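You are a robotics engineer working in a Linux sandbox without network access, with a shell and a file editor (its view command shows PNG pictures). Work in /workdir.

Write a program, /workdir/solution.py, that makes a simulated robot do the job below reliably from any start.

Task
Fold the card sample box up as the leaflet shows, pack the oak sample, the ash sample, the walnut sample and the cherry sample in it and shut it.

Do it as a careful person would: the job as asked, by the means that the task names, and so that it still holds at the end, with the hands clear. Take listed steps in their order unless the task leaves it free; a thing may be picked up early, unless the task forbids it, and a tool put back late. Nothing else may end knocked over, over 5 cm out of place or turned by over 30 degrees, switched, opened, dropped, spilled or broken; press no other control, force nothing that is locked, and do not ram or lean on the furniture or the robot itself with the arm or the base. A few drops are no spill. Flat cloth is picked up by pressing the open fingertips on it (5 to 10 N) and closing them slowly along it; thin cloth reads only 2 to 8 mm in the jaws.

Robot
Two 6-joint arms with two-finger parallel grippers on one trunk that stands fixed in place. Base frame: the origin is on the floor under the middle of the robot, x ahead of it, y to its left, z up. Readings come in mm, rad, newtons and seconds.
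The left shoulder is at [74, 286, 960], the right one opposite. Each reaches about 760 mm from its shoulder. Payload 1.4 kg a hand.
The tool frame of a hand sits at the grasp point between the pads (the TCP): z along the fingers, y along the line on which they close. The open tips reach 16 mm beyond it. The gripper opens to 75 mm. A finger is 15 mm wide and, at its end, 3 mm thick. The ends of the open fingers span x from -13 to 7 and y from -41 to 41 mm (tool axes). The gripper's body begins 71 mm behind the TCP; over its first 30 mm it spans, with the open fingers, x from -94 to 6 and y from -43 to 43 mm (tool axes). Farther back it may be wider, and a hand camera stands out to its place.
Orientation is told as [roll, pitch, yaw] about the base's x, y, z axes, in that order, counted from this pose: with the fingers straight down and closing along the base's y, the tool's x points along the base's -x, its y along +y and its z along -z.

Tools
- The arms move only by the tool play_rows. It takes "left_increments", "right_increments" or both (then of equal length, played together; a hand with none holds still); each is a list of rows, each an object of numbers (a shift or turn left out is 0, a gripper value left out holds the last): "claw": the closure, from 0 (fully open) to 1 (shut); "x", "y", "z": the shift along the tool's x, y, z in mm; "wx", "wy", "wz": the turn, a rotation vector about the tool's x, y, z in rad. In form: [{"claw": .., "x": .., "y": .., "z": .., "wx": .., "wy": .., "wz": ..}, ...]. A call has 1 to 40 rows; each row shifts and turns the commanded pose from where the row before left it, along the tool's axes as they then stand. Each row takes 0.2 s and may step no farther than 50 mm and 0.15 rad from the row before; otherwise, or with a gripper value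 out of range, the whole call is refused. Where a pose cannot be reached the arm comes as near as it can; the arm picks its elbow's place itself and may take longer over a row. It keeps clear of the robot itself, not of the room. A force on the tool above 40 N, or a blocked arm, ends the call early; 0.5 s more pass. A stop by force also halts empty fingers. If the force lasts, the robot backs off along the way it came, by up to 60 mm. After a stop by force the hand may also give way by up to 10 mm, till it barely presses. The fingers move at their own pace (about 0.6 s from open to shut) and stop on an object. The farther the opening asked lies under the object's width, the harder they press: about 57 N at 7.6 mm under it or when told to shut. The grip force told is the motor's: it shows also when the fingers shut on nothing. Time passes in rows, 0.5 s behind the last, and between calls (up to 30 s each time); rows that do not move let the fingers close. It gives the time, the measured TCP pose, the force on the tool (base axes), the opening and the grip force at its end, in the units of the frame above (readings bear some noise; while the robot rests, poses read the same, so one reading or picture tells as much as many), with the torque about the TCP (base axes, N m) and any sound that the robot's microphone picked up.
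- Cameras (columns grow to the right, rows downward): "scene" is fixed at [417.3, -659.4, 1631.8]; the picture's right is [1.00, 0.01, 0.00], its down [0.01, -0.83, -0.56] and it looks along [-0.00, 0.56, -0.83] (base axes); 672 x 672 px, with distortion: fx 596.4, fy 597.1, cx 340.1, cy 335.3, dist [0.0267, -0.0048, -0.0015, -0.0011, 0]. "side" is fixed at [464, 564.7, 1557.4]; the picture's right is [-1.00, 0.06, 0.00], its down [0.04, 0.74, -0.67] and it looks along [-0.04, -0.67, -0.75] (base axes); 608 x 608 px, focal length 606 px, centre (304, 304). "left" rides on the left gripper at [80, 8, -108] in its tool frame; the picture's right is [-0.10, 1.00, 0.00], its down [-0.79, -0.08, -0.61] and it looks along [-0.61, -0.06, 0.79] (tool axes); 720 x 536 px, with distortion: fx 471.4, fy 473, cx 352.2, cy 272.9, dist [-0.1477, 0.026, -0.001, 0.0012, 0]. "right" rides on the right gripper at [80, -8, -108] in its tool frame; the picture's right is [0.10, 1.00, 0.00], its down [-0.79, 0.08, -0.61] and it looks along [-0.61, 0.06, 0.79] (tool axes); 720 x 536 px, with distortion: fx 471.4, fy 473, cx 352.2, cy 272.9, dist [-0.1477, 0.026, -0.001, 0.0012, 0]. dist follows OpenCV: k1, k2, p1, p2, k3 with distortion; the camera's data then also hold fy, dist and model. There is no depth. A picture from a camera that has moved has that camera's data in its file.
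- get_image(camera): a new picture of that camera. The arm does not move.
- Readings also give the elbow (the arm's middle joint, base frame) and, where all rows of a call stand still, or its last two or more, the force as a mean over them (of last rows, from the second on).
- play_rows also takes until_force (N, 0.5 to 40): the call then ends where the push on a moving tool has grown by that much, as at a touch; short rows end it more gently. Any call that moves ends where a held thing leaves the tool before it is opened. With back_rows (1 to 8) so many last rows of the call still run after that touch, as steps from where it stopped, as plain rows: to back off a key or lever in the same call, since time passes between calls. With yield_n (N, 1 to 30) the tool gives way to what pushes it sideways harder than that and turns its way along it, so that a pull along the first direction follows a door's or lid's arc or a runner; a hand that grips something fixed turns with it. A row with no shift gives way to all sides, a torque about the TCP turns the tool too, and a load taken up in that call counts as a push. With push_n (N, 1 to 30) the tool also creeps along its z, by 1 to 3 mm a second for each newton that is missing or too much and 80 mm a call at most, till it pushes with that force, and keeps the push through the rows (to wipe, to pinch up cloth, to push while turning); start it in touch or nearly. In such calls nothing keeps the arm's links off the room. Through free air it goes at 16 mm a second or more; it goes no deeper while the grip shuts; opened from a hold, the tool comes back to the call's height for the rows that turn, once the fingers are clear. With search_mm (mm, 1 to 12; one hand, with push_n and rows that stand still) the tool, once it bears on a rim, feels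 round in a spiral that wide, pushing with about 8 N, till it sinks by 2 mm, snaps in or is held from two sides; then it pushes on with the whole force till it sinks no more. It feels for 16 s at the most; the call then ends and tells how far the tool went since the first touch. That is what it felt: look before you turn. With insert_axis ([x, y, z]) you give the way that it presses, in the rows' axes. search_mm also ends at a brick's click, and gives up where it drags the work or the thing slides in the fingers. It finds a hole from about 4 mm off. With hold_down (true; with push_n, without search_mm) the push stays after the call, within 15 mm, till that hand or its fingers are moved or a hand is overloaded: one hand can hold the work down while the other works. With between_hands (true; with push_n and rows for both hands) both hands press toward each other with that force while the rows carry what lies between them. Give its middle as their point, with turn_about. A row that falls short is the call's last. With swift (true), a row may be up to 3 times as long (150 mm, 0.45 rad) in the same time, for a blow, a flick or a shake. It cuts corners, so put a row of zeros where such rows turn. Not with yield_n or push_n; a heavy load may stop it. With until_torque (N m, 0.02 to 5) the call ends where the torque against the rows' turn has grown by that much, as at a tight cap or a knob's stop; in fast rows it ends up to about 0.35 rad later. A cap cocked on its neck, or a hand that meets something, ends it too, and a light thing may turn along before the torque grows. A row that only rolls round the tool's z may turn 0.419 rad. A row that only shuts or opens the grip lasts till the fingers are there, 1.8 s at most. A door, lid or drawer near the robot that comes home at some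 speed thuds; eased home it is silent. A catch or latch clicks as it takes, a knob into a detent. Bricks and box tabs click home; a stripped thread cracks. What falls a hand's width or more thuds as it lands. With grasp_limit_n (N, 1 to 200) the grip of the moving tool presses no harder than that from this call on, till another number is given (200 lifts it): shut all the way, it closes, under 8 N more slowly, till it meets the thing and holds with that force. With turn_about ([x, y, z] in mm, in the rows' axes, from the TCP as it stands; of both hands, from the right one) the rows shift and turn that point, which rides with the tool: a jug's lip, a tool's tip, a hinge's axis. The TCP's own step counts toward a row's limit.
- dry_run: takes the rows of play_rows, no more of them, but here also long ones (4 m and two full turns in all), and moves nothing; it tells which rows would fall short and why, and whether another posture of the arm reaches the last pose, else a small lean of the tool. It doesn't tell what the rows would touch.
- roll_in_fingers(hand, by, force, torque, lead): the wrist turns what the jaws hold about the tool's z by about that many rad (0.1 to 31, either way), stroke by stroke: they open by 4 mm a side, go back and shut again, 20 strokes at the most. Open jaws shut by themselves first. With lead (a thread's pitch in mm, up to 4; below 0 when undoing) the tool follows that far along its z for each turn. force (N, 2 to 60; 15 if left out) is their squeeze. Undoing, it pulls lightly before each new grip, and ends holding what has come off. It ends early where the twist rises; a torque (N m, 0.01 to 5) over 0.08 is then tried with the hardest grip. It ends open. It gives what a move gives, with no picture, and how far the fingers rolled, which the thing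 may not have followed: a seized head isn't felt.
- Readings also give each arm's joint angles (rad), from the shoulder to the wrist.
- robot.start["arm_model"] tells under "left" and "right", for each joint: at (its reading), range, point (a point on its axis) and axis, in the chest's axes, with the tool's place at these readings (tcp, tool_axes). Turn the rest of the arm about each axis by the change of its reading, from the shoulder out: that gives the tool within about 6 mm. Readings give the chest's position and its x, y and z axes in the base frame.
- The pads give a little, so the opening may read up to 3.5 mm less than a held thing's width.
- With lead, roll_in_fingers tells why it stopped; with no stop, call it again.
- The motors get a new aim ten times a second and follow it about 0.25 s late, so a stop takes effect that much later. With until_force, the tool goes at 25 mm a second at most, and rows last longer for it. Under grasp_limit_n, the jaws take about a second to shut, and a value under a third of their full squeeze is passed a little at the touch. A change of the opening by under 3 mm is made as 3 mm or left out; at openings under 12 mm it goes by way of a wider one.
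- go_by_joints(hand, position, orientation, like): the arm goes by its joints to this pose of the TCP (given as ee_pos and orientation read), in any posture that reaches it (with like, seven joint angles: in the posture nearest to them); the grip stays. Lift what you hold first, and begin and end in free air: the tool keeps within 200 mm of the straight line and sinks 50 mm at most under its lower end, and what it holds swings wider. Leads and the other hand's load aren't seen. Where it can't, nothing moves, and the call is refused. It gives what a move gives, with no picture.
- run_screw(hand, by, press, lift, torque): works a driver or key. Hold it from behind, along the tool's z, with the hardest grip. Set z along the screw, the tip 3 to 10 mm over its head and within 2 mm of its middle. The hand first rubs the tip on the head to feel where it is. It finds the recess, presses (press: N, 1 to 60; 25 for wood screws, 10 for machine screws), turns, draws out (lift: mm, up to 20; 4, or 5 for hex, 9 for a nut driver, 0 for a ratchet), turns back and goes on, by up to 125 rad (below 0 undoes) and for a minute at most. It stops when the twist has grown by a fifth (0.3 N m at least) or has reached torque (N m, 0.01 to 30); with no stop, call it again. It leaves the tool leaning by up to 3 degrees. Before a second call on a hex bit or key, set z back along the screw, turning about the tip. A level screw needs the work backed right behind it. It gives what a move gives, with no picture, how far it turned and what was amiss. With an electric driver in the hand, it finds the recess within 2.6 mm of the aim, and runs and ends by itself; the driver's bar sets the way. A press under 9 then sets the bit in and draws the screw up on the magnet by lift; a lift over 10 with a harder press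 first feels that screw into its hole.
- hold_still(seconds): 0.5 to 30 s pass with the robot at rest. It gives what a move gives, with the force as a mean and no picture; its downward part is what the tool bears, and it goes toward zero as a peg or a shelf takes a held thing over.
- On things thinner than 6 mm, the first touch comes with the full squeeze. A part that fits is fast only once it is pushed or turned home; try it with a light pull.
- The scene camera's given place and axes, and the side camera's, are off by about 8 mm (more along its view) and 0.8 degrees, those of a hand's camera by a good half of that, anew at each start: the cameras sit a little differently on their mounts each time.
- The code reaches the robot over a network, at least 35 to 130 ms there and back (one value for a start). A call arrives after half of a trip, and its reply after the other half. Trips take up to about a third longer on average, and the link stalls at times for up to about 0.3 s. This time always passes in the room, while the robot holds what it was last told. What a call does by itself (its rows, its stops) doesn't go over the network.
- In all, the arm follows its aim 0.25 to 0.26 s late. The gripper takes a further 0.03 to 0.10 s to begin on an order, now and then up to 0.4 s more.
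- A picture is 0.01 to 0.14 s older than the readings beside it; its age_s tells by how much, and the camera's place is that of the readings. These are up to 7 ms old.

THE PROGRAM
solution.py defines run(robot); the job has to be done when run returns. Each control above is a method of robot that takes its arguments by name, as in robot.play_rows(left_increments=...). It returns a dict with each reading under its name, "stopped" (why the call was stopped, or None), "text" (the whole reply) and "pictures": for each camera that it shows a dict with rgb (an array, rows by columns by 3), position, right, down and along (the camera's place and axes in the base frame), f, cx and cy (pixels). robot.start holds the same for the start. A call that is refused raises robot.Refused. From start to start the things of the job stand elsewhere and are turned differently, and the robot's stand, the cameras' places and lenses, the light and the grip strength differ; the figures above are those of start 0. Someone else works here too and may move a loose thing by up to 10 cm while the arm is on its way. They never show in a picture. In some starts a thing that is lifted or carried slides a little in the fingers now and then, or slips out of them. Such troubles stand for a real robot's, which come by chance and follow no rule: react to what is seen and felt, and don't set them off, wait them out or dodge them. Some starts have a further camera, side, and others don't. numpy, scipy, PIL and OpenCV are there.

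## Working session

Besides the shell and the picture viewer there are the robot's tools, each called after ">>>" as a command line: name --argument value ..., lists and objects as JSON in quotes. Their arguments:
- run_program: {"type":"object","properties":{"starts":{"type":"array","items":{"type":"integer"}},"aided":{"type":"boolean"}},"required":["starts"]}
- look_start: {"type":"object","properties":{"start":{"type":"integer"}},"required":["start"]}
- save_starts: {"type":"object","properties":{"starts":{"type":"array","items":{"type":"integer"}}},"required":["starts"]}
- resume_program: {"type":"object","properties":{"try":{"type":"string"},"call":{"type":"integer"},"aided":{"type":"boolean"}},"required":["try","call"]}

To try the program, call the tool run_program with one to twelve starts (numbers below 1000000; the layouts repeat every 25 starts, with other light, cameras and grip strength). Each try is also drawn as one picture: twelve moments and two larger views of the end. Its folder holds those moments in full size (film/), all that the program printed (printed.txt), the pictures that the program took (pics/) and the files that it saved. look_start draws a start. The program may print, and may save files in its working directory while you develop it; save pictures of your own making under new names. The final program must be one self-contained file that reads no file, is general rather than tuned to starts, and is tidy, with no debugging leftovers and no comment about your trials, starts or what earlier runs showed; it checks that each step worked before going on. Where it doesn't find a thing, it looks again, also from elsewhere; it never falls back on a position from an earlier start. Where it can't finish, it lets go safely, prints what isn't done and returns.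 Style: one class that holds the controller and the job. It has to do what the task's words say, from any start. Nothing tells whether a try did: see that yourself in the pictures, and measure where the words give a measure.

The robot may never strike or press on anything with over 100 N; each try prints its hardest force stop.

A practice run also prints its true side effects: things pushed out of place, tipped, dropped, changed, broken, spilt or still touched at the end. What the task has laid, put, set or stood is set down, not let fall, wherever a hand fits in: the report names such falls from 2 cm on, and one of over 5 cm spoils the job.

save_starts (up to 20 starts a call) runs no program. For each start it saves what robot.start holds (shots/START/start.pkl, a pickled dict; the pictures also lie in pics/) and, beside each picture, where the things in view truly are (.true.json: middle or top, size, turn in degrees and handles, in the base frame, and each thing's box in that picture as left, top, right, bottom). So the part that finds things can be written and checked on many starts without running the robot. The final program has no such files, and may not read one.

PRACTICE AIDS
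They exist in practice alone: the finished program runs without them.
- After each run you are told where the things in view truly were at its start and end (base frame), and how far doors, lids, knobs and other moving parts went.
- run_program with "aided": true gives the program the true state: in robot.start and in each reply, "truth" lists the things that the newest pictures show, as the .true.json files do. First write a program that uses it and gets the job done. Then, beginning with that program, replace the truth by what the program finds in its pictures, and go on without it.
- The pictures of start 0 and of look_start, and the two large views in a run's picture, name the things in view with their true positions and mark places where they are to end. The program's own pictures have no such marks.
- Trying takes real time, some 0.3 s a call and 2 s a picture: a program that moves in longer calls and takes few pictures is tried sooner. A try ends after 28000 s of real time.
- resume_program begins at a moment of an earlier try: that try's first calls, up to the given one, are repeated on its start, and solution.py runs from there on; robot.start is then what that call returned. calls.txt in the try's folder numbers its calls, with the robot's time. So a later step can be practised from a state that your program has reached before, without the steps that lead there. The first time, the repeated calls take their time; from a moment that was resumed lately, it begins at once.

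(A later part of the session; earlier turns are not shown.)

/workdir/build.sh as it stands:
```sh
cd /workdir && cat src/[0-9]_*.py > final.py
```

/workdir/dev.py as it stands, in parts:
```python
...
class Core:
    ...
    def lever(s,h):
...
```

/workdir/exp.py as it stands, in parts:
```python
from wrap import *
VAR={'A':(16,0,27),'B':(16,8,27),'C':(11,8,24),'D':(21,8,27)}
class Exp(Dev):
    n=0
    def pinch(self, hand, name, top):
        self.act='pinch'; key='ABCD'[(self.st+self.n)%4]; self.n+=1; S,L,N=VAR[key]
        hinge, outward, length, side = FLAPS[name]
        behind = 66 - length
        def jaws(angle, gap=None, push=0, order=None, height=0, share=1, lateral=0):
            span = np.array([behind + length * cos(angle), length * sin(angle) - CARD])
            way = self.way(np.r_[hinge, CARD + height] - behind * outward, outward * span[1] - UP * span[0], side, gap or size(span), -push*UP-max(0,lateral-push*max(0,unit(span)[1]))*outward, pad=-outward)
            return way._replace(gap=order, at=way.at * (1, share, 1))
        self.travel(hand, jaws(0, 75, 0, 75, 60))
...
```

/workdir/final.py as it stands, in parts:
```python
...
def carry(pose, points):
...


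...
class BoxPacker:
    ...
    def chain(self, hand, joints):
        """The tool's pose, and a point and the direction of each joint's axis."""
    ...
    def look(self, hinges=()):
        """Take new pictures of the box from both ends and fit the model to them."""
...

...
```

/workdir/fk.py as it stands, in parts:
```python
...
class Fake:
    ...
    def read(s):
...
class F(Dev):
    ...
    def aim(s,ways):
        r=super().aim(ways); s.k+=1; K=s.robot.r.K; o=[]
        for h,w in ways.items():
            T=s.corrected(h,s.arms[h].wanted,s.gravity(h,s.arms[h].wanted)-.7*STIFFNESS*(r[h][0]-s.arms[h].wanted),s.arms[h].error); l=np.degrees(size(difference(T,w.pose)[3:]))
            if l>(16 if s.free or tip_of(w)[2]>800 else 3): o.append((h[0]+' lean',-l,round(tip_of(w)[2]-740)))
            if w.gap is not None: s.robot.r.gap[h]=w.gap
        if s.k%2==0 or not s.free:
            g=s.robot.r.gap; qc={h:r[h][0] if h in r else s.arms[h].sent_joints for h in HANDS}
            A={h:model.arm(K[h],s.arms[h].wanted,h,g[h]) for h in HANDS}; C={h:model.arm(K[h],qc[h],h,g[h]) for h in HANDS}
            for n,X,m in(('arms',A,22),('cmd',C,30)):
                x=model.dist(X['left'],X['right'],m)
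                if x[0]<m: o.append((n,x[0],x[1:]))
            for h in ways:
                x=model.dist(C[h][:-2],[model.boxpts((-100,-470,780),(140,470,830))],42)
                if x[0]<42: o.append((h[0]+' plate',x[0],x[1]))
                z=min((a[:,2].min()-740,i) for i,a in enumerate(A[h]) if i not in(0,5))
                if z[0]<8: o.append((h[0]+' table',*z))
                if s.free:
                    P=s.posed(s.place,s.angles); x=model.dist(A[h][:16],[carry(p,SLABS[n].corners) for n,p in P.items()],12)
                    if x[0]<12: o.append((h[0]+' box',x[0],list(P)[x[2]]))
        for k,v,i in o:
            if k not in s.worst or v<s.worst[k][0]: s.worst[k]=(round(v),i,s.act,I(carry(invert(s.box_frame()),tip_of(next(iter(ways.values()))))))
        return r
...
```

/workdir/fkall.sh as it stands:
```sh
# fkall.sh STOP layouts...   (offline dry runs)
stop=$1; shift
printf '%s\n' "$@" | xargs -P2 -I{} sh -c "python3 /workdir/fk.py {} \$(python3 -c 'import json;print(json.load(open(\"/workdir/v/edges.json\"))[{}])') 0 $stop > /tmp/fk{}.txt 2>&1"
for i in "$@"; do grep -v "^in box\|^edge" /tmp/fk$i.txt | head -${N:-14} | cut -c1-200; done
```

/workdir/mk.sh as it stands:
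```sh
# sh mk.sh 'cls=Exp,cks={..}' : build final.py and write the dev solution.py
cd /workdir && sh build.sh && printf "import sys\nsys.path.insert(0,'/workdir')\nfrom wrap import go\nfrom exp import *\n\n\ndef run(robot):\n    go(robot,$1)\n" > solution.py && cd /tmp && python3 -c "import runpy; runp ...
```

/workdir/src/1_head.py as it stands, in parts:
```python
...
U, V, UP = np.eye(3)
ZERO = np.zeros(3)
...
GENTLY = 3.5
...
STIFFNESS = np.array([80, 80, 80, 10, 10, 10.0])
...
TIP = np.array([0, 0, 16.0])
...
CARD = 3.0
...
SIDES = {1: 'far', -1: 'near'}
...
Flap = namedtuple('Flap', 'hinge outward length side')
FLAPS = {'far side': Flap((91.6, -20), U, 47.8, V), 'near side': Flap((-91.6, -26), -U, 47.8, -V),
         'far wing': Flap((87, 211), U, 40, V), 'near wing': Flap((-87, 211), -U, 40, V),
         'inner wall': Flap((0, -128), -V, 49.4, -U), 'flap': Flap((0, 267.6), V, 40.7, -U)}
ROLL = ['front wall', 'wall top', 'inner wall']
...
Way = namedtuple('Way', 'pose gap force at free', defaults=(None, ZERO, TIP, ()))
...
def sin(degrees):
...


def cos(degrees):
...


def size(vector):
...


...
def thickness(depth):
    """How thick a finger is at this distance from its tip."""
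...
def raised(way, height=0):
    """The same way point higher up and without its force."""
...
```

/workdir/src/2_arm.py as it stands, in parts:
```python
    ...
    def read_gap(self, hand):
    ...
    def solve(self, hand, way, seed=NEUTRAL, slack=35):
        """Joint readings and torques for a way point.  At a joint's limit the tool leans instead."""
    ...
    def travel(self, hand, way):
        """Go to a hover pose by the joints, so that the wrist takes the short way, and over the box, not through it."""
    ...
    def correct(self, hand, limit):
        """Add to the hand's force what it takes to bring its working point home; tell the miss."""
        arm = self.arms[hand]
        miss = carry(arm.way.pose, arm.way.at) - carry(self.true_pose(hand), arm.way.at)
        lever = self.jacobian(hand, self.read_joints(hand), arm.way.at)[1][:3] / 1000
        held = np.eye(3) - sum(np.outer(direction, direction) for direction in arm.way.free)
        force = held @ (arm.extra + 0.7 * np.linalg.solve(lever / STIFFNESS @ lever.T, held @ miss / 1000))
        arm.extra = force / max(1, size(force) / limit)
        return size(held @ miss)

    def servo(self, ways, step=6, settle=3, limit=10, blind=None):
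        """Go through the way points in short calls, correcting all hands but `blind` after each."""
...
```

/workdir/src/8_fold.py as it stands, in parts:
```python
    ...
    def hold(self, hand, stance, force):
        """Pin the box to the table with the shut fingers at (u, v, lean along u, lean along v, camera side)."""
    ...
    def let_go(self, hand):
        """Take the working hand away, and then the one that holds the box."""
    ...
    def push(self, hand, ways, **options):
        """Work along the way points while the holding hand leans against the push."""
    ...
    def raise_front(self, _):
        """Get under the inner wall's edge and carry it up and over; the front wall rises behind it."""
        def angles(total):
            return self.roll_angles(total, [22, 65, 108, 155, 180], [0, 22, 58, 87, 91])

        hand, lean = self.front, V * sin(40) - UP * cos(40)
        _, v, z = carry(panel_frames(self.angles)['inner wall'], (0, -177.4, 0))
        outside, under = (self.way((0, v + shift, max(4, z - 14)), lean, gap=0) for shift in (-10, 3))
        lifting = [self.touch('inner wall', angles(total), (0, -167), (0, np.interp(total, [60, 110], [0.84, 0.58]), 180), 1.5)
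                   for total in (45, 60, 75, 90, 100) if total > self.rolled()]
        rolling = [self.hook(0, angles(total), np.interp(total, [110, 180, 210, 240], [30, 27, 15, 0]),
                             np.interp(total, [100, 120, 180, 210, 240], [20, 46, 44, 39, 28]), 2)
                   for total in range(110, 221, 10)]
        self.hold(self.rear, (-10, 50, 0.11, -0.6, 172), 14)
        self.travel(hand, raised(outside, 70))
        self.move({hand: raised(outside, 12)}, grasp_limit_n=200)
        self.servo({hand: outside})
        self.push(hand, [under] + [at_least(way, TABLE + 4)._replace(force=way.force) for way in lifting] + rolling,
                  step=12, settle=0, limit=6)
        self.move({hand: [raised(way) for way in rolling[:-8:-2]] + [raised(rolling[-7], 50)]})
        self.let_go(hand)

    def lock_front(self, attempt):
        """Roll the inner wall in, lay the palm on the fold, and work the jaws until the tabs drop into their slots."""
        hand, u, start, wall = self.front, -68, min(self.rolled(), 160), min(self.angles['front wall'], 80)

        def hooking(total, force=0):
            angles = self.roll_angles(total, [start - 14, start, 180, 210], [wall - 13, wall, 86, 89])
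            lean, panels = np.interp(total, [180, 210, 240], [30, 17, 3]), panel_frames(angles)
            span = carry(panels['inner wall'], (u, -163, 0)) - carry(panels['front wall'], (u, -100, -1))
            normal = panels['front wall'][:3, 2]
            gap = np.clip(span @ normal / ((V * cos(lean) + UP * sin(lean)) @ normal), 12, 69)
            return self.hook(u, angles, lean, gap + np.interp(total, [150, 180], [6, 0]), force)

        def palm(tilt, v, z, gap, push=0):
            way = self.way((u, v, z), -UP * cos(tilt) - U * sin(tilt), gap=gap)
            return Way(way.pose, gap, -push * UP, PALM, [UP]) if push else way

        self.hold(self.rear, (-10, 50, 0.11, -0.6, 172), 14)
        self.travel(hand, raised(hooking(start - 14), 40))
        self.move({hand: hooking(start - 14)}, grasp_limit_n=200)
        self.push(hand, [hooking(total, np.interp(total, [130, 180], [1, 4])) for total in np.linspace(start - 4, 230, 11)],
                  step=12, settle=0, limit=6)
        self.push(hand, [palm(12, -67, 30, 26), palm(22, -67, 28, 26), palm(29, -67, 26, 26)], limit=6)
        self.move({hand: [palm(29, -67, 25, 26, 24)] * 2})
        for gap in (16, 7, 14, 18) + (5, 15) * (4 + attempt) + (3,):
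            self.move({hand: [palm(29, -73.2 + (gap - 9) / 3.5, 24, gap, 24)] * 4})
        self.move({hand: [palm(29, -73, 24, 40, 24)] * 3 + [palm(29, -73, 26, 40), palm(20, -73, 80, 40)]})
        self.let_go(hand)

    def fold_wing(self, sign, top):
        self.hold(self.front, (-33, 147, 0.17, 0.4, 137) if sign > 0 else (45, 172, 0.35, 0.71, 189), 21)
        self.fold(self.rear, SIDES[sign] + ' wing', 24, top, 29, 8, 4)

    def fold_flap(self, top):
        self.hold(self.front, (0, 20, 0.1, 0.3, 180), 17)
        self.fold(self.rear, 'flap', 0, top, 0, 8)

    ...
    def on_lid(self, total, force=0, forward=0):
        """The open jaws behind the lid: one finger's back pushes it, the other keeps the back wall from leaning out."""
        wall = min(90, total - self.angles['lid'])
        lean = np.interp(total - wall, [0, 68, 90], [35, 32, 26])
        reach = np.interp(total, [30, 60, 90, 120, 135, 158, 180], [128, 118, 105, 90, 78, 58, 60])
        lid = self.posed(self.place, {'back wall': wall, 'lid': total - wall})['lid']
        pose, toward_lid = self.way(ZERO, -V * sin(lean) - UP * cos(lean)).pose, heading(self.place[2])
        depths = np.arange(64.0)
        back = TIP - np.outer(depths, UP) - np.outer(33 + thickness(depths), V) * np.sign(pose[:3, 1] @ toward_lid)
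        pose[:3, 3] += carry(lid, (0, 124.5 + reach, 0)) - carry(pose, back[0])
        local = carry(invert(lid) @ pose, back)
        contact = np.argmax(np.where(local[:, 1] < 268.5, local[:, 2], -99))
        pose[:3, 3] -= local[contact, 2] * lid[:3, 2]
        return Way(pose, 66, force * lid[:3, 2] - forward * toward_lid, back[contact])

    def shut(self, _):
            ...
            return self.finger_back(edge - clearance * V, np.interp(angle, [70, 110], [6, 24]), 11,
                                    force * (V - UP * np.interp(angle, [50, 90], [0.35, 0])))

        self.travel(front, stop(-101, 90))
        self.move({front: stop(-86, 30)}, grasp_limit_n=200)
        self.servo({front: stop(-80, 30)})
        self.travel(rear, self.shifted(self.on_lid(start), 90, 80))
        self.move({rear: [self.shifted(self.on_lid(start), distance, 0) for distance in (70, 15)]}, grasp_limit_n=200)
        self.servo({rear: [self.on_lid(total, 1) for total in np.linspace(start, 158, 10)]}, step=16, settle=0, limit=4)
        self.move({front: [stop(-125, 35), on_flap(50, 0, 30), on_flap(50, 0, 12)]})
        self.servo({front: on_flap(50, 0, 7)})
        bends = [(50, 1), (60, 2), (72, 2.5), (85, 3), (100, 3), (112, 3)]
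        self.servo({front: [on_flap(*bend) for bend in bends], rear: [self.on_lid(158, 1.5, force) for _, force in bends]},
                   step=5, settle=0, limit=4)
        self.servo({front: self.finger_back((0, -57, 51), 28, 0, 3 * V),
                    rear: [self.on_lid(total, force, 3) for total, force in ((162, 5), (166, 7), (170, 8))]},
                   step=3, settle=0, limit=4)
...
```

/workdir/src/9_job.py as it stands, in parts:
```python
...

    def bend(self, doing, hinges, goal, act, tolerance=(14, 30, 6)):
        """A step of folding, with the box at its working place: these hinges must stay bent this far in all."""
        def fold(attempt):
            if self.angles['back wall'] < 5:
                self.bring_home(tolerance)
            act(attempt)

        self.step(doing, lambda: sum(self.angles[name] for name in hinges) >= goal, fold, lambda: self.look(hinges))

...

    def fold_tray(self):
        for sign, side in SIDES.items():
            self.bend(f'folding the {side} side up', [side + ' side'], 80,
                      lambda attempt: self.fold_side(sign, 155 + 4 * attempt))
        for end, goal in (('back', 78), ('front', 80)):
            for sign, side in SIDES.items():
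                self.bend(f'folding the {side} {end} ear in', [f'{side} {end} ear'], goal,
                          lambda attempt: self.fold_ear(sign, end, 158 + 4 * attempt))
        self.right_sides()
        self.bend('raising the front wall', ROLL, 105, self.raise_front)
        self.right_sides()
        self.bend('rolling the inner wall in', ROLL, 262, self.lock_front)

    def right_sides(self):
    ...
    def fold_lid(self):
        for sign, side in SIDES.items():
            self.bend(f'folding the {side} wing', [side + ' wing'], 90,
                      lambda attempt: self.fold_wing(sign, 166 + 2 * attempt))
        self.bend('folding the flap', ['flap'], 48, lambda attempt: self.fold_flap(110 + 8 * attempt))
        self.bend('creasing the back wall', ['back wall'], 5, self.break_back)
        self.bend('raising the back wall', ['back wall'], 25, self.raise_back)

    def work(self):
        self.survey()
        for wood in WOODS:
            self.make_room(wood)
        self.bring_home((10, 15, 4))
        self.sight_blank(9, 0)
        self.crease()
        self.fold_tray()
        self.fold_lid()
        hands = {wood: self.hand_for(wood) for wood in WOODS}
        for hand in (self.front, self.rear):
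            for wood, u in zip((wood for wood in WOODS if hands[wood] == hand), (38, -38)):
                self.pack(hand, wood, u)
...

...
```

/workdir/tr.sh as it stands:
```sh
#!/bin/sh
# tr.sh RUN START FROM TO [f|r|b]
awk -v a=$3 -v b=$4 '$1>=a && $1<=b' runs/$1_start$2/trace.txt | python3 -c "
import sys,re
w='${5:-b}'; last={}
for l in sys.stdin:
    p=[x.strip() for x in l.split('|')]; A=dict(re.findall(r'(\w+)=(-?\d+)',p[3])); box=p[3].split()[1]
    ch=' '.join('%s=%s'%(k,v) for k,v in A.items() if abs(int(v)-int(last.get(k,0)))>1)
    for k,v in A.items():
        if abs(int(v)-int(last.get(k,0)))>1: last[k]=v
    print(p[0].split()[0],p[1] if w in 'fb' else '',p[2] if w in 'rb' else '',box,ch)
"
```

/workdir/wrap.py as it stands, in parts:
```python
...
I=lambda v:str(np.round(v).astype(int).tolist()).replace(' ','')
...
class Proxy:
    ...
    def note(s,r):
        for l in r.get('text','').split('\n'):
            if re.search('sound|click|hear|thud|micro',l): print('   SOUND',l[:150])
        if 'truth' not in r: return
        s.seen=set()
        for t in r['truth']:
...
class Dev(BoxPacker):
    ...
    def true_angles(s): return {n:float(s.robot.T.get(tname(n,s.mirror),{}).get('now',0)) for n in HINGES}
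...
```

```bash
cd /workdir; cat > ed.py <<'E'
def rep(f,a,b):
    f='/workdir/'+f; t=open(f).read(); assert t.count(a)==1,(f,t.count(a),a[:60]); open(f,'w').write(t.replace(a,b))
def func(f,name,new):
    import re
    f='/workdir/'+f; t=open(f).read(); m=re.search(r'^    (@staticmethod\n    )?def %s\(.*?(?=^    def |^    @|^    # ----|\Z|^\S)'%name,t,re.S|re.M); assert m,name
    open(f,'w').write(t[:m.start()]+(new.strip('\n')+'\n\n' if new.strip() else '')+t[m.end():])
E
python3 - <<'E'
from ed import *
func('src/8_fold.py','pinch','''
    def pinch(self, hand, name, top=44):
        """Break a crease with one hand: one tip bears on the crease, the other pad lifts the edge."""
        hinge, outward, length, side = FLAPS[name]
        behind, squeeze = self.variant()
        wide = length + behind + 10

        def jaws(angle, gap=None, push=0, order=None, height=0, share=1):
            span = np.array([behind + length * cos(angle), length * sin(angle) - CARD])
            way = self.way(np.r_[hinge, CARD + height] - behind * outward, outward * span[1] - UP * span[0], side,
                           gap or size(span), -push * UP, -outward)
            return way._replace(gap=order, at=way.at * (1, share, 1))

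        self.travel(hand, jaws(0, wide, 0, wide, 60))
        self.move({hand: jaws(0, wide, 0, wide, 14)}, grasp_limit_n=200)
        self.servo({hand: jaws(0, wide, 0, wide, 8)}, settle=2)
        self.move({hand: [jaws(0, wide, 1, height=-2, share=0), jaws(0, wide, 8, share=0)]}, pace=GENTLY)
        self.move({hand: jaws(0, wide, 25, share=0.65)}, pace=8)
        self.move({hand: [jaws(0, None, 25, 0, share=0.65)] * 6}, grasp_limit_n=squeeze)
        for angle in np.linspace(0, top, top // 6 + 1)[1:]:
            self.move({hand: jaws(angle, None, 25)}, turn=0.03)
            if self.read_gap(hand) < length - 9:
                break
        self.move({hand: [jaws(angle, None, 25, wide)] + [jaws(angle, wide, 25, wide)] * 2
                   + [jaws(angle, wide, 0, wide), jaws(angle, wide, 0, wide, 30), jaws(0, wide, 0, wide, 90)]})

    def variant(self):
        return 1, 14
''')
rep('src/1_head.py',"Flap((0, -128), -V, 49.4, -U)","Flap((0, -131.4), -V, 46, -U)")
func('src/8_fold.py','fold','''
    def fold(self, hand, name, along, top, tilt=0, last_force=8):
        """Take a raised edge on the outer pad of the open jaws and push it over to the angle `top`."""
        hinge, outward, length, side = FLAPS[name]
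        hinge, rest = np.r_[hinge, CARD / 2] + along * V, self.angles[name]

        def radial(angle):
            return outward * cos(angle) + UP * sin(angle)

        def overlap(angle):
            return length * np.interp(angle, [40, 75, 130, 165], [0.24, 0.36, 0.34, 0.24])

        def pad(point, angle, force=ZERO, free=()):
            lean, down = np.interp(angle, [20, 90], [tilt / 3, tilt]), radial(-95.5)
            return self.way(np.r_[point[:2], max(point[2], 3)], down * cos(lean) - side * sin(lean),
                            side * cos(lean) + down * sin(lean), 75, force, outward, free)

        def on_edge(angle, clearance=0):
            return hinge + length * radial(angle) - 1.5 * radial(angle + 90) - overlap(angle) * UP + clearance * outward

        def on_face(angle, clearance):
            return hinge + (length - overlap(angle)) * radial(angle) - clearance * radial(angle + 90)

        def pushing(angle):
            strain = np.clip((angle - rest) / rest, 0, 1) if rest > 30 else 1
            if angle < 83:
                lift, inward = np.interp(angle, [20, 45], [1.5, 0]), np.interp(angle, [45, 70], [6, 3.5])
                return pad(on_edge(angle), angle, strain * (lift * UP - inward * outward), [outward] * (angle < 55))
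            force = np.interp(angle, [135, 150], [4, last_force]) * radial(angle + 90)
            return pad(on_face(angle, np.interp(angle, [100, 170], [1.5, 2])), angle, strain * force)

        start = np.clip(rest - 4, 16, 80)
        self.travel(hand, raised(pad(on_edge(start, 9), start), 40))
        self.move({hand: raised(pad(on_edge(start, 9), start), 8)})
        self.servo({hand: pad(on_edge(start, 8), start)})
        self.push(hand, [pushing(angle) for angle in np.linspace(start, top, int((top - start) / 8) + 1)], step=9)
        back = [pad(on_face(angle, 4), 90) for angle in np.linspace(top - 20, min(105, 0.57 * top + 12), 3)]
        clear = pad(hinge + outward * (22 + max(0, length * cos(top / 2) - 10)) + UP * (length - 6), 90)
        self.move({hand: back + [clear, raised(clear, 25)]})
        self.let_go(hand)
''')
rep('src/8_fold.py',"24, top, 29, 8, 4)","24, top, 29, 4.5)")
rep('src/8_fold.py',"'flap', 0, top, 0, 8)","'flap', 0, top)")
rep('src/8_fold.py','''        self.move({hand: [palm(29, -67, 25, 26, 24)] * 2})
        for gap in (16, 7, 14, 18) + (5, 15) * (4 + attempt) + (3,):
            self.move({hand: [palm(29, -73.2 + (gap - 9) / 3.5, 24, gap, 24)] * 4})
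''','''        work(16, 0)
        for cycle in range(10):
            work(5, 24 if self.read_gap(hand) < 15.5 and cycle % 4 else 0)
            if clicks > 1:
                break
            work(13 + 2 * (cycle % 2), 24)
        work(3, 24)
''')
rep('src/8_fold.py','''        self.hold(self.rear, (-10, 50, 0.11, -0.6, 172), 14)
        self.travel(hand, raised(hooking(start - 14), 40))''','''        def work(gap, push):
            nonlocal clicks
            self.move({hand: [palm(29, -73.2 + (gap - 9) / 3.5, 24 if push else 30, gap, push)] * 4})
            clicks += str(self.reading.get('heard')).count('click')

        clicks = 0
        self.hold(self.rear, (-10, 50, 0.11, -0.6, 172), 14)
        self.travel(hand, raised(hooking(start - 14), 40))''')
rep('src/8_fold.py',"def lock_front(self, attempt):","def lock_front(self, _):")
rep('src/8_fold.py',"        depths = np.arange(64.0)\n        back = TIP - np.outer(depths, UP) - np.outer(33 + thickness(depths), V)","        depths, gap = np.arange(64.0), np.interp(total, [154, 158, 170, 180], [75, 69, 69, 75])\n        back = TIP - np.outer(depths, UP) - np.outer(gap / 2 + thickness(depths), V)")
rep('src/8_fold.py',"[128, 118, 105, 90, 78, 58, 60]","[128, 118, 105, 86, 70, 58, 60]")
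rep('src/8_fold.py',"return Way(pose, 66, force","return Way(pose, gap, force")
rep('src/8_fold.py',"for total in np.linspace(start, 158, 10)]}, step=16, settle=0, limit=4)","for total in (*np.linspace(start, 154, 10), 158)]},\n                   step=16, settle=1, limit=4)")
rep('src/2_arm.py','''        force = held @ (arm.extra + 0.7 * np.linalg.solve(lever / STIFFNESS @ lever.T, held @ miss / 1000))
''','''        lacking = np.linalg.solve(lever / STIFFNESS @ lever.T, held @ miss / 1000)
        arm.rubbing = np.clip(arm.rubbing + lever.T @ lacking / STIFFNESS / 0.007, -1, 1)
        force = held @ (arm.extra + 0.6 * lacking)
''')
func('src/9_job.py','crease','''
    def crease(self, name, goal=8):
        hand = self.front if FLAPS[name].hinge[1] < 0 else self.rear
        self.bend(f'creasing the {name}', [name], goal, lambda _: self.pinch(hand, name),
                  (7, 20, 2.5) if 'near' in name else (14, 30, 6), 6)
''')
rep('src/9_job.py',"tolerance=(14, 30, 6)):","tolerance=(14, 30, 6), tries=4):")
rep('src/9_job.py',"fold, lambda: self.look(hinges))","fold, lambda: self.look(hinges), tries)")
rep('src/9_job.py','''    def fold_tray(self):
''','''    def fold_tray(self):
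        for side in SIDES.values():
            self.crease(side + ' side')
''')
rep('src/9_job.py',"        self.right_sides()\n        self.bend('raising the front wall'","        self.crease('inner wall', 13)\n        self.right_sides()\n        self.bend('raising the front wall'")
rep('src/9_job.py',"            self.bend(f'folding the {side} wing'","            self.crease(side + ' wing', 9)\n            self.bend(f'folding the {side} wing'")
rep('src/9_job.py',"        self.bend('folding the flap'","        self.crease('flap', 9)\n        self.bend('folding the flap'")
rep('src/9_job.py',"        self.crease()\n","")
rep('wrap.py',"        if 'truth' not in r: return\n","        if r.get('stopped') or any('reach' in k for k in r): print('   STOP',s.calls,r.get('stopped'),[(k,r[k]) for k in r if 'reach' in k],r.get('text','')[:200].replace('\\n','/'))\n        if 'truth' not in r: return\n")
rep('wrap.py',"print('   SOUND',l[:150])","print('   SOUND',s.calls,l[:150],[k for k in r if 'hear' in k])")
open('exp.py','w').write('''from wrap import *
VAR={'E':(1,14),'F':(5,14),'G':(1,19),'H':(-3,14)}
class Exp(Dev):
    n=0
    def variant(s):
        s.key='EFGH'[(s.st+s.n)%4]; s.n+=1; return VAR[s.key]
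    def move(s,ways,*a,**k):
        super().move(ways,*a,**k)
        if k.get('turn')==0.03: h=next(iter(ways)); s.plog.append('%.0f:%.1f/%.0f'%(s.true_angles()[s.pname],s.read_gap(h),s.reading[h+'_grasp_force']))
    def pinch(s,hand,name,*a):
        s.plog=[]; s.pname=name; super().pinch(hand,name,*a); print('  P',s.key,name,'from %.0f'%s.angles[name],*s.plog)
''')
E
sh build.sh; N=30 sh fkall.sh none 1 8
```

```text
   right ash [425,-283,-112] (270, 6) -> [420,-390,166]
   left walnut [309,160,-158] (270, 6) -> [405,390,-165]
creasing the far side {'l plate': (41, 14, 'sight', '[-90,150,50]')}
creasing the near side {'r plate': (26, 4, 'pinch', '[-120,-26,1]')}
Traceback (most recent call last):
  File "/workdir/fk.py", line 84, in <module>
    try: s.work()
         ~~~~~~^^
  File "/workdir/final.py", line 1476, in work
    self.fold_tray()
    ~~~~~~~~~~~~~~^^
  File "/workdir/final.py", line 1443, in fold_tray
    self.bend(f'folding the {side} side up', [side + ' side'], 80,
    ~~~~~~~~~^^^^^^^^^^^^^^^^^^^^^^^^^^^^^^^^^^^^^^^^^^^^^^^^^^^^^
  File "/workdir/final.py", line 1432, in bend
    self.step(doing, lambda: sum(self.angles[name] for name in hinges) >= goal, fold, lambda: self.look(hinges), tries)
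    ~~~~~~~~~^^^^^^^^^^^^^^^^^^^^^^^^^^^^^^^^^^^^^^^^^^^^^^^^^^^^^^^^^^^^^^^^^^^^^^^^^^^^^^^^^^^^^^^^^^^^^^^^^^^^^^^^^^
  File "/workdir/wrap.py", line 101, in step
    try: super().step(doing,*a,**k)
         ~~~~~~~~~~~~^^^^^^^^^^^^^^
  File "/workdir/final.py", line 1417, in step
    act(attempt)
    ~~~^^^^^^^^^
  File "/workdir/final.py", line 1430, in fold
    act(attempt)
    ~~~^^^^^^^^^
  File "/workdir/final.py", line 1444, in <lambda>
    lambda attempt: self.fold_side(sign, 155 + 4 * attempt))
creasing the near side {'l plate': (33, 8, 'pinch', '[-120,-26,1]')}
Traceback (most recent call last):
  File "/workdir/fk.py", line 84, in <module>
    try: s.work()
         ~~~~~~^^
  File "/workdir/final.py", line 1476, in work
    self.fold_tray()
    ~~~~~~~~~~~~~~^^
  File "/workdir/final.py", line 1443, in fold_tray
    self.bend(f'folding the {side} side up', [side + ' side'], 80,
    ~~~~~~~~~^^^^^^^^^^^^^^^^^^^^^^^^^^^^^^^^^^^^^^^^^^^^^^^^^^^^^
  File "/workdir/final.py", line 1432, in bend
    self.step(doing, lambda: sum(self.angles[name] for name in hinges) >= goal, fold, lambda: self.look(hinges), tries)
    ~~~~~~~~~^^^^^^^^^^^^^^^^^^^^^^^^^^^^^^^^^^^^^^^^^^^^^^^^^^^^^^^^^^^^^^^^^^^^^^^^^^^^^^^^^^^^^^^^^^^^^^^^^^^^^^^^^^
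  File "/workdir/wrap.py", line 101, in step
    try: super().step(doing,*a,**k)
         ~~~~~~~~~~~~^^^^^^^^^^^^^^
  File "/workdir/final.py", line 1417, in step
    act(attempt)
    ~~~^^^^^^^^^
  File "/workdir/final.py", line 1430, in fold
    act(attempt)
    ~~~^^^^^^^^^
  File "/workdir/final.py", line 1444, in <lambda>
    lambda attempt: self.fold_side(sign, 155 + 4 * attempt))
                    ~~~~~~~~~~~~~~^^^^^^^^^^^^^^^^^^^^^^^^^
  File "/workdir/wrap.py", line 115, in f
```

```bash
cd /workdir; tail -3 /tmp/fk1.txt; sed -n '/^def arm/,/^def dist/p' model.py | cut -c1-220
```

```text
    return pad(on_edge(angle), angle, strain * (lift * UP - inward * outward), [outward] * (angle < 55))
                                                                               ~~~~~~~~~~^~~~~~~~~~~~~~
TypeError: can't multiply sequence by non-int of type 'numpy.bool'
def arm(K,q,h,gap):
    T,P,A=K.chain(q); out=[ap(T,p) for p in hand(h,gap)]
    o=A[4]*np.sign(A[4]@(P[4]-ap(T,[-44,0,-167])))
    d=unit(P[3]-P[2]); n=np.cross(A[2],d); n*=np.sign(n@(np.cross(A[2],unit(P[3]-P[2])))) ; up=np.cross(d,A[2]) if h=='left' or 1 else None
    f=rv(A[2]*np.arctan2(60,245))@d; e=P[2]+.45*(P[3]-245*f-P[2])
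    out+=[cyl(P[4]-o*5,P[4]+o*63,31),cyl(P[4]+o*12,P[4]+o*12+(P[3]-P[4]+o*40.5),24),cyl(P[3]-A[3]*36,P[3]+A[3]*36,33),cyl(e,P[3],32),np.r_[cyl(P[2]-A[2]*42,P[2]+A[2]*42,36),cyl(e+f*20-A[2]*42,e+f*20+A[2]*42,30)],cyl(P[1]
    return out
def gjk(A,B):
    """distance between two convex hulls (0 if they overlap)"""
    from scipy.optimize import nnls
    D=(A[:,None]-B[None]).reshape(-1,3); w,_=nnls(np.r_[D.T,np.full((1,len(D)),1e3)],np.array([0,0,0,1e3])); return np.linalg.norm(D.T@w/w.sum())
def dist(As,Bs,cap=60):
```

```bash
cd /workdir; sed -n '/^def hand/,/^def arm/p' model.py | cut -c1-330; python3 - <<'E'
from ed import *
rep('src/8_fold.py',"[outward] * (angle < 55))","[outward] if angle < 55 else [])")
rep('fk.py',"if x[0]<42: o.append((h[0]+' plate',x[0],x[1]))","if x[0]<42: o.append((h[0]+' plate',x[0],(x[1],I(carry(s.chain(h,qc[h])[0],TIP)))))")
E
sh build.sh; N=30 sh fkall.sh none 1 8
```

```text
def hand(h,gap):
    y=8 if h=='left' else -8
    return finger(gap)+[boxpts((-94,-43,-88),(6,43,-68)),cyl((-44,0,-88),(-44,0,-190),29),boxpts((-85,-15,-115),(-60,15,-88)),cyl((-20,0,-118),(85,y,-118),5),ap(TF(rv([0,-.657,0]),[89,y,-120]),boxpts((-12,-12,-12),(12,12,12)))]
def arm(K,q,h,gap):
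   right ash [425,-283,-112] (270, 6) -> [420,-390,166]
   left walnut [309,160,-158] (270, 6) -> [405,390,-165]
creasing the far side {'l plate': (41, (14, '[283,30,784]'), 'sight', '[-90,150,50]')}
creasing the near side {'r plate': (26, (4, '[213,-154,713]'), 'pinch', '[-120,-26,1]')}
folding the far wing {'arms': (21, (9, 15), 'fold_wing', '[73,237,91]')}
creasing the near wing {'l plate': (33, (8, '[216,99,704]'), 'pinch', '[-111,211,1]')}
   right oak [578,-382,28] (180, 8) -> [421,-136,183]
   right ash [420,-390,-104] (180, 8) -> [345,-140,183]
   left cherry [510,429,-89] (0, 21) -> [418,-83,183]
   left walnut [405,390,-75] (0, 21) -> [342,-87,183]
packing the walnut sample {'cmd': (21, (15, 8), 'transfer', '[-38,30,57]'), 'arms': (21, (15, 8), 'transfer', '[-38,30,57]')}
1 calls 764 {}
   left walnut [417,335,117] (90, 6) -> [420,390,-166]
creasing the near side {'l plate': (33, (8, '[219,155,712]'), 'pinch', '[-120,-26,1]')}
folding the far wing {'arms': (22, (15, 4), 'fold_wing', '[90,231,65]')}
creasing the near wing {'r plate': (40, (3, '[222,-100,703]'), 'pinch', '[-111,211,1]')}
   left cherry [633,371,-8] (180, 24) -> [375,300,-180]
   left cherry [375,300,0] (180, 8) -> [429,136,-183]
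   left walnut [420,390,104] (180, 8) -> [353,140,-183]
   right oak [516,-287,-124] (0, 21) -> [426,83,-183]
   right ash [433,-335,-177] (0, 21) -> [350,87,-183]
packing the ash sample {'cmd': (22, (3, 15), 'transfer', '[-38,30,57]'), 'arms': (22, (3, 15), 'transfer', '[-38,30,57]')}
8 calls 769 {}
```

```bash
cd /workdir; sh mk.sh 'cls=Exp'; cat solution.py
```

```text
ok
import sys
sys.path.insert(0,'/workdir')
from wrap import go
from exp import *


def run(robot):
    go(robot,cls=Exp)
```

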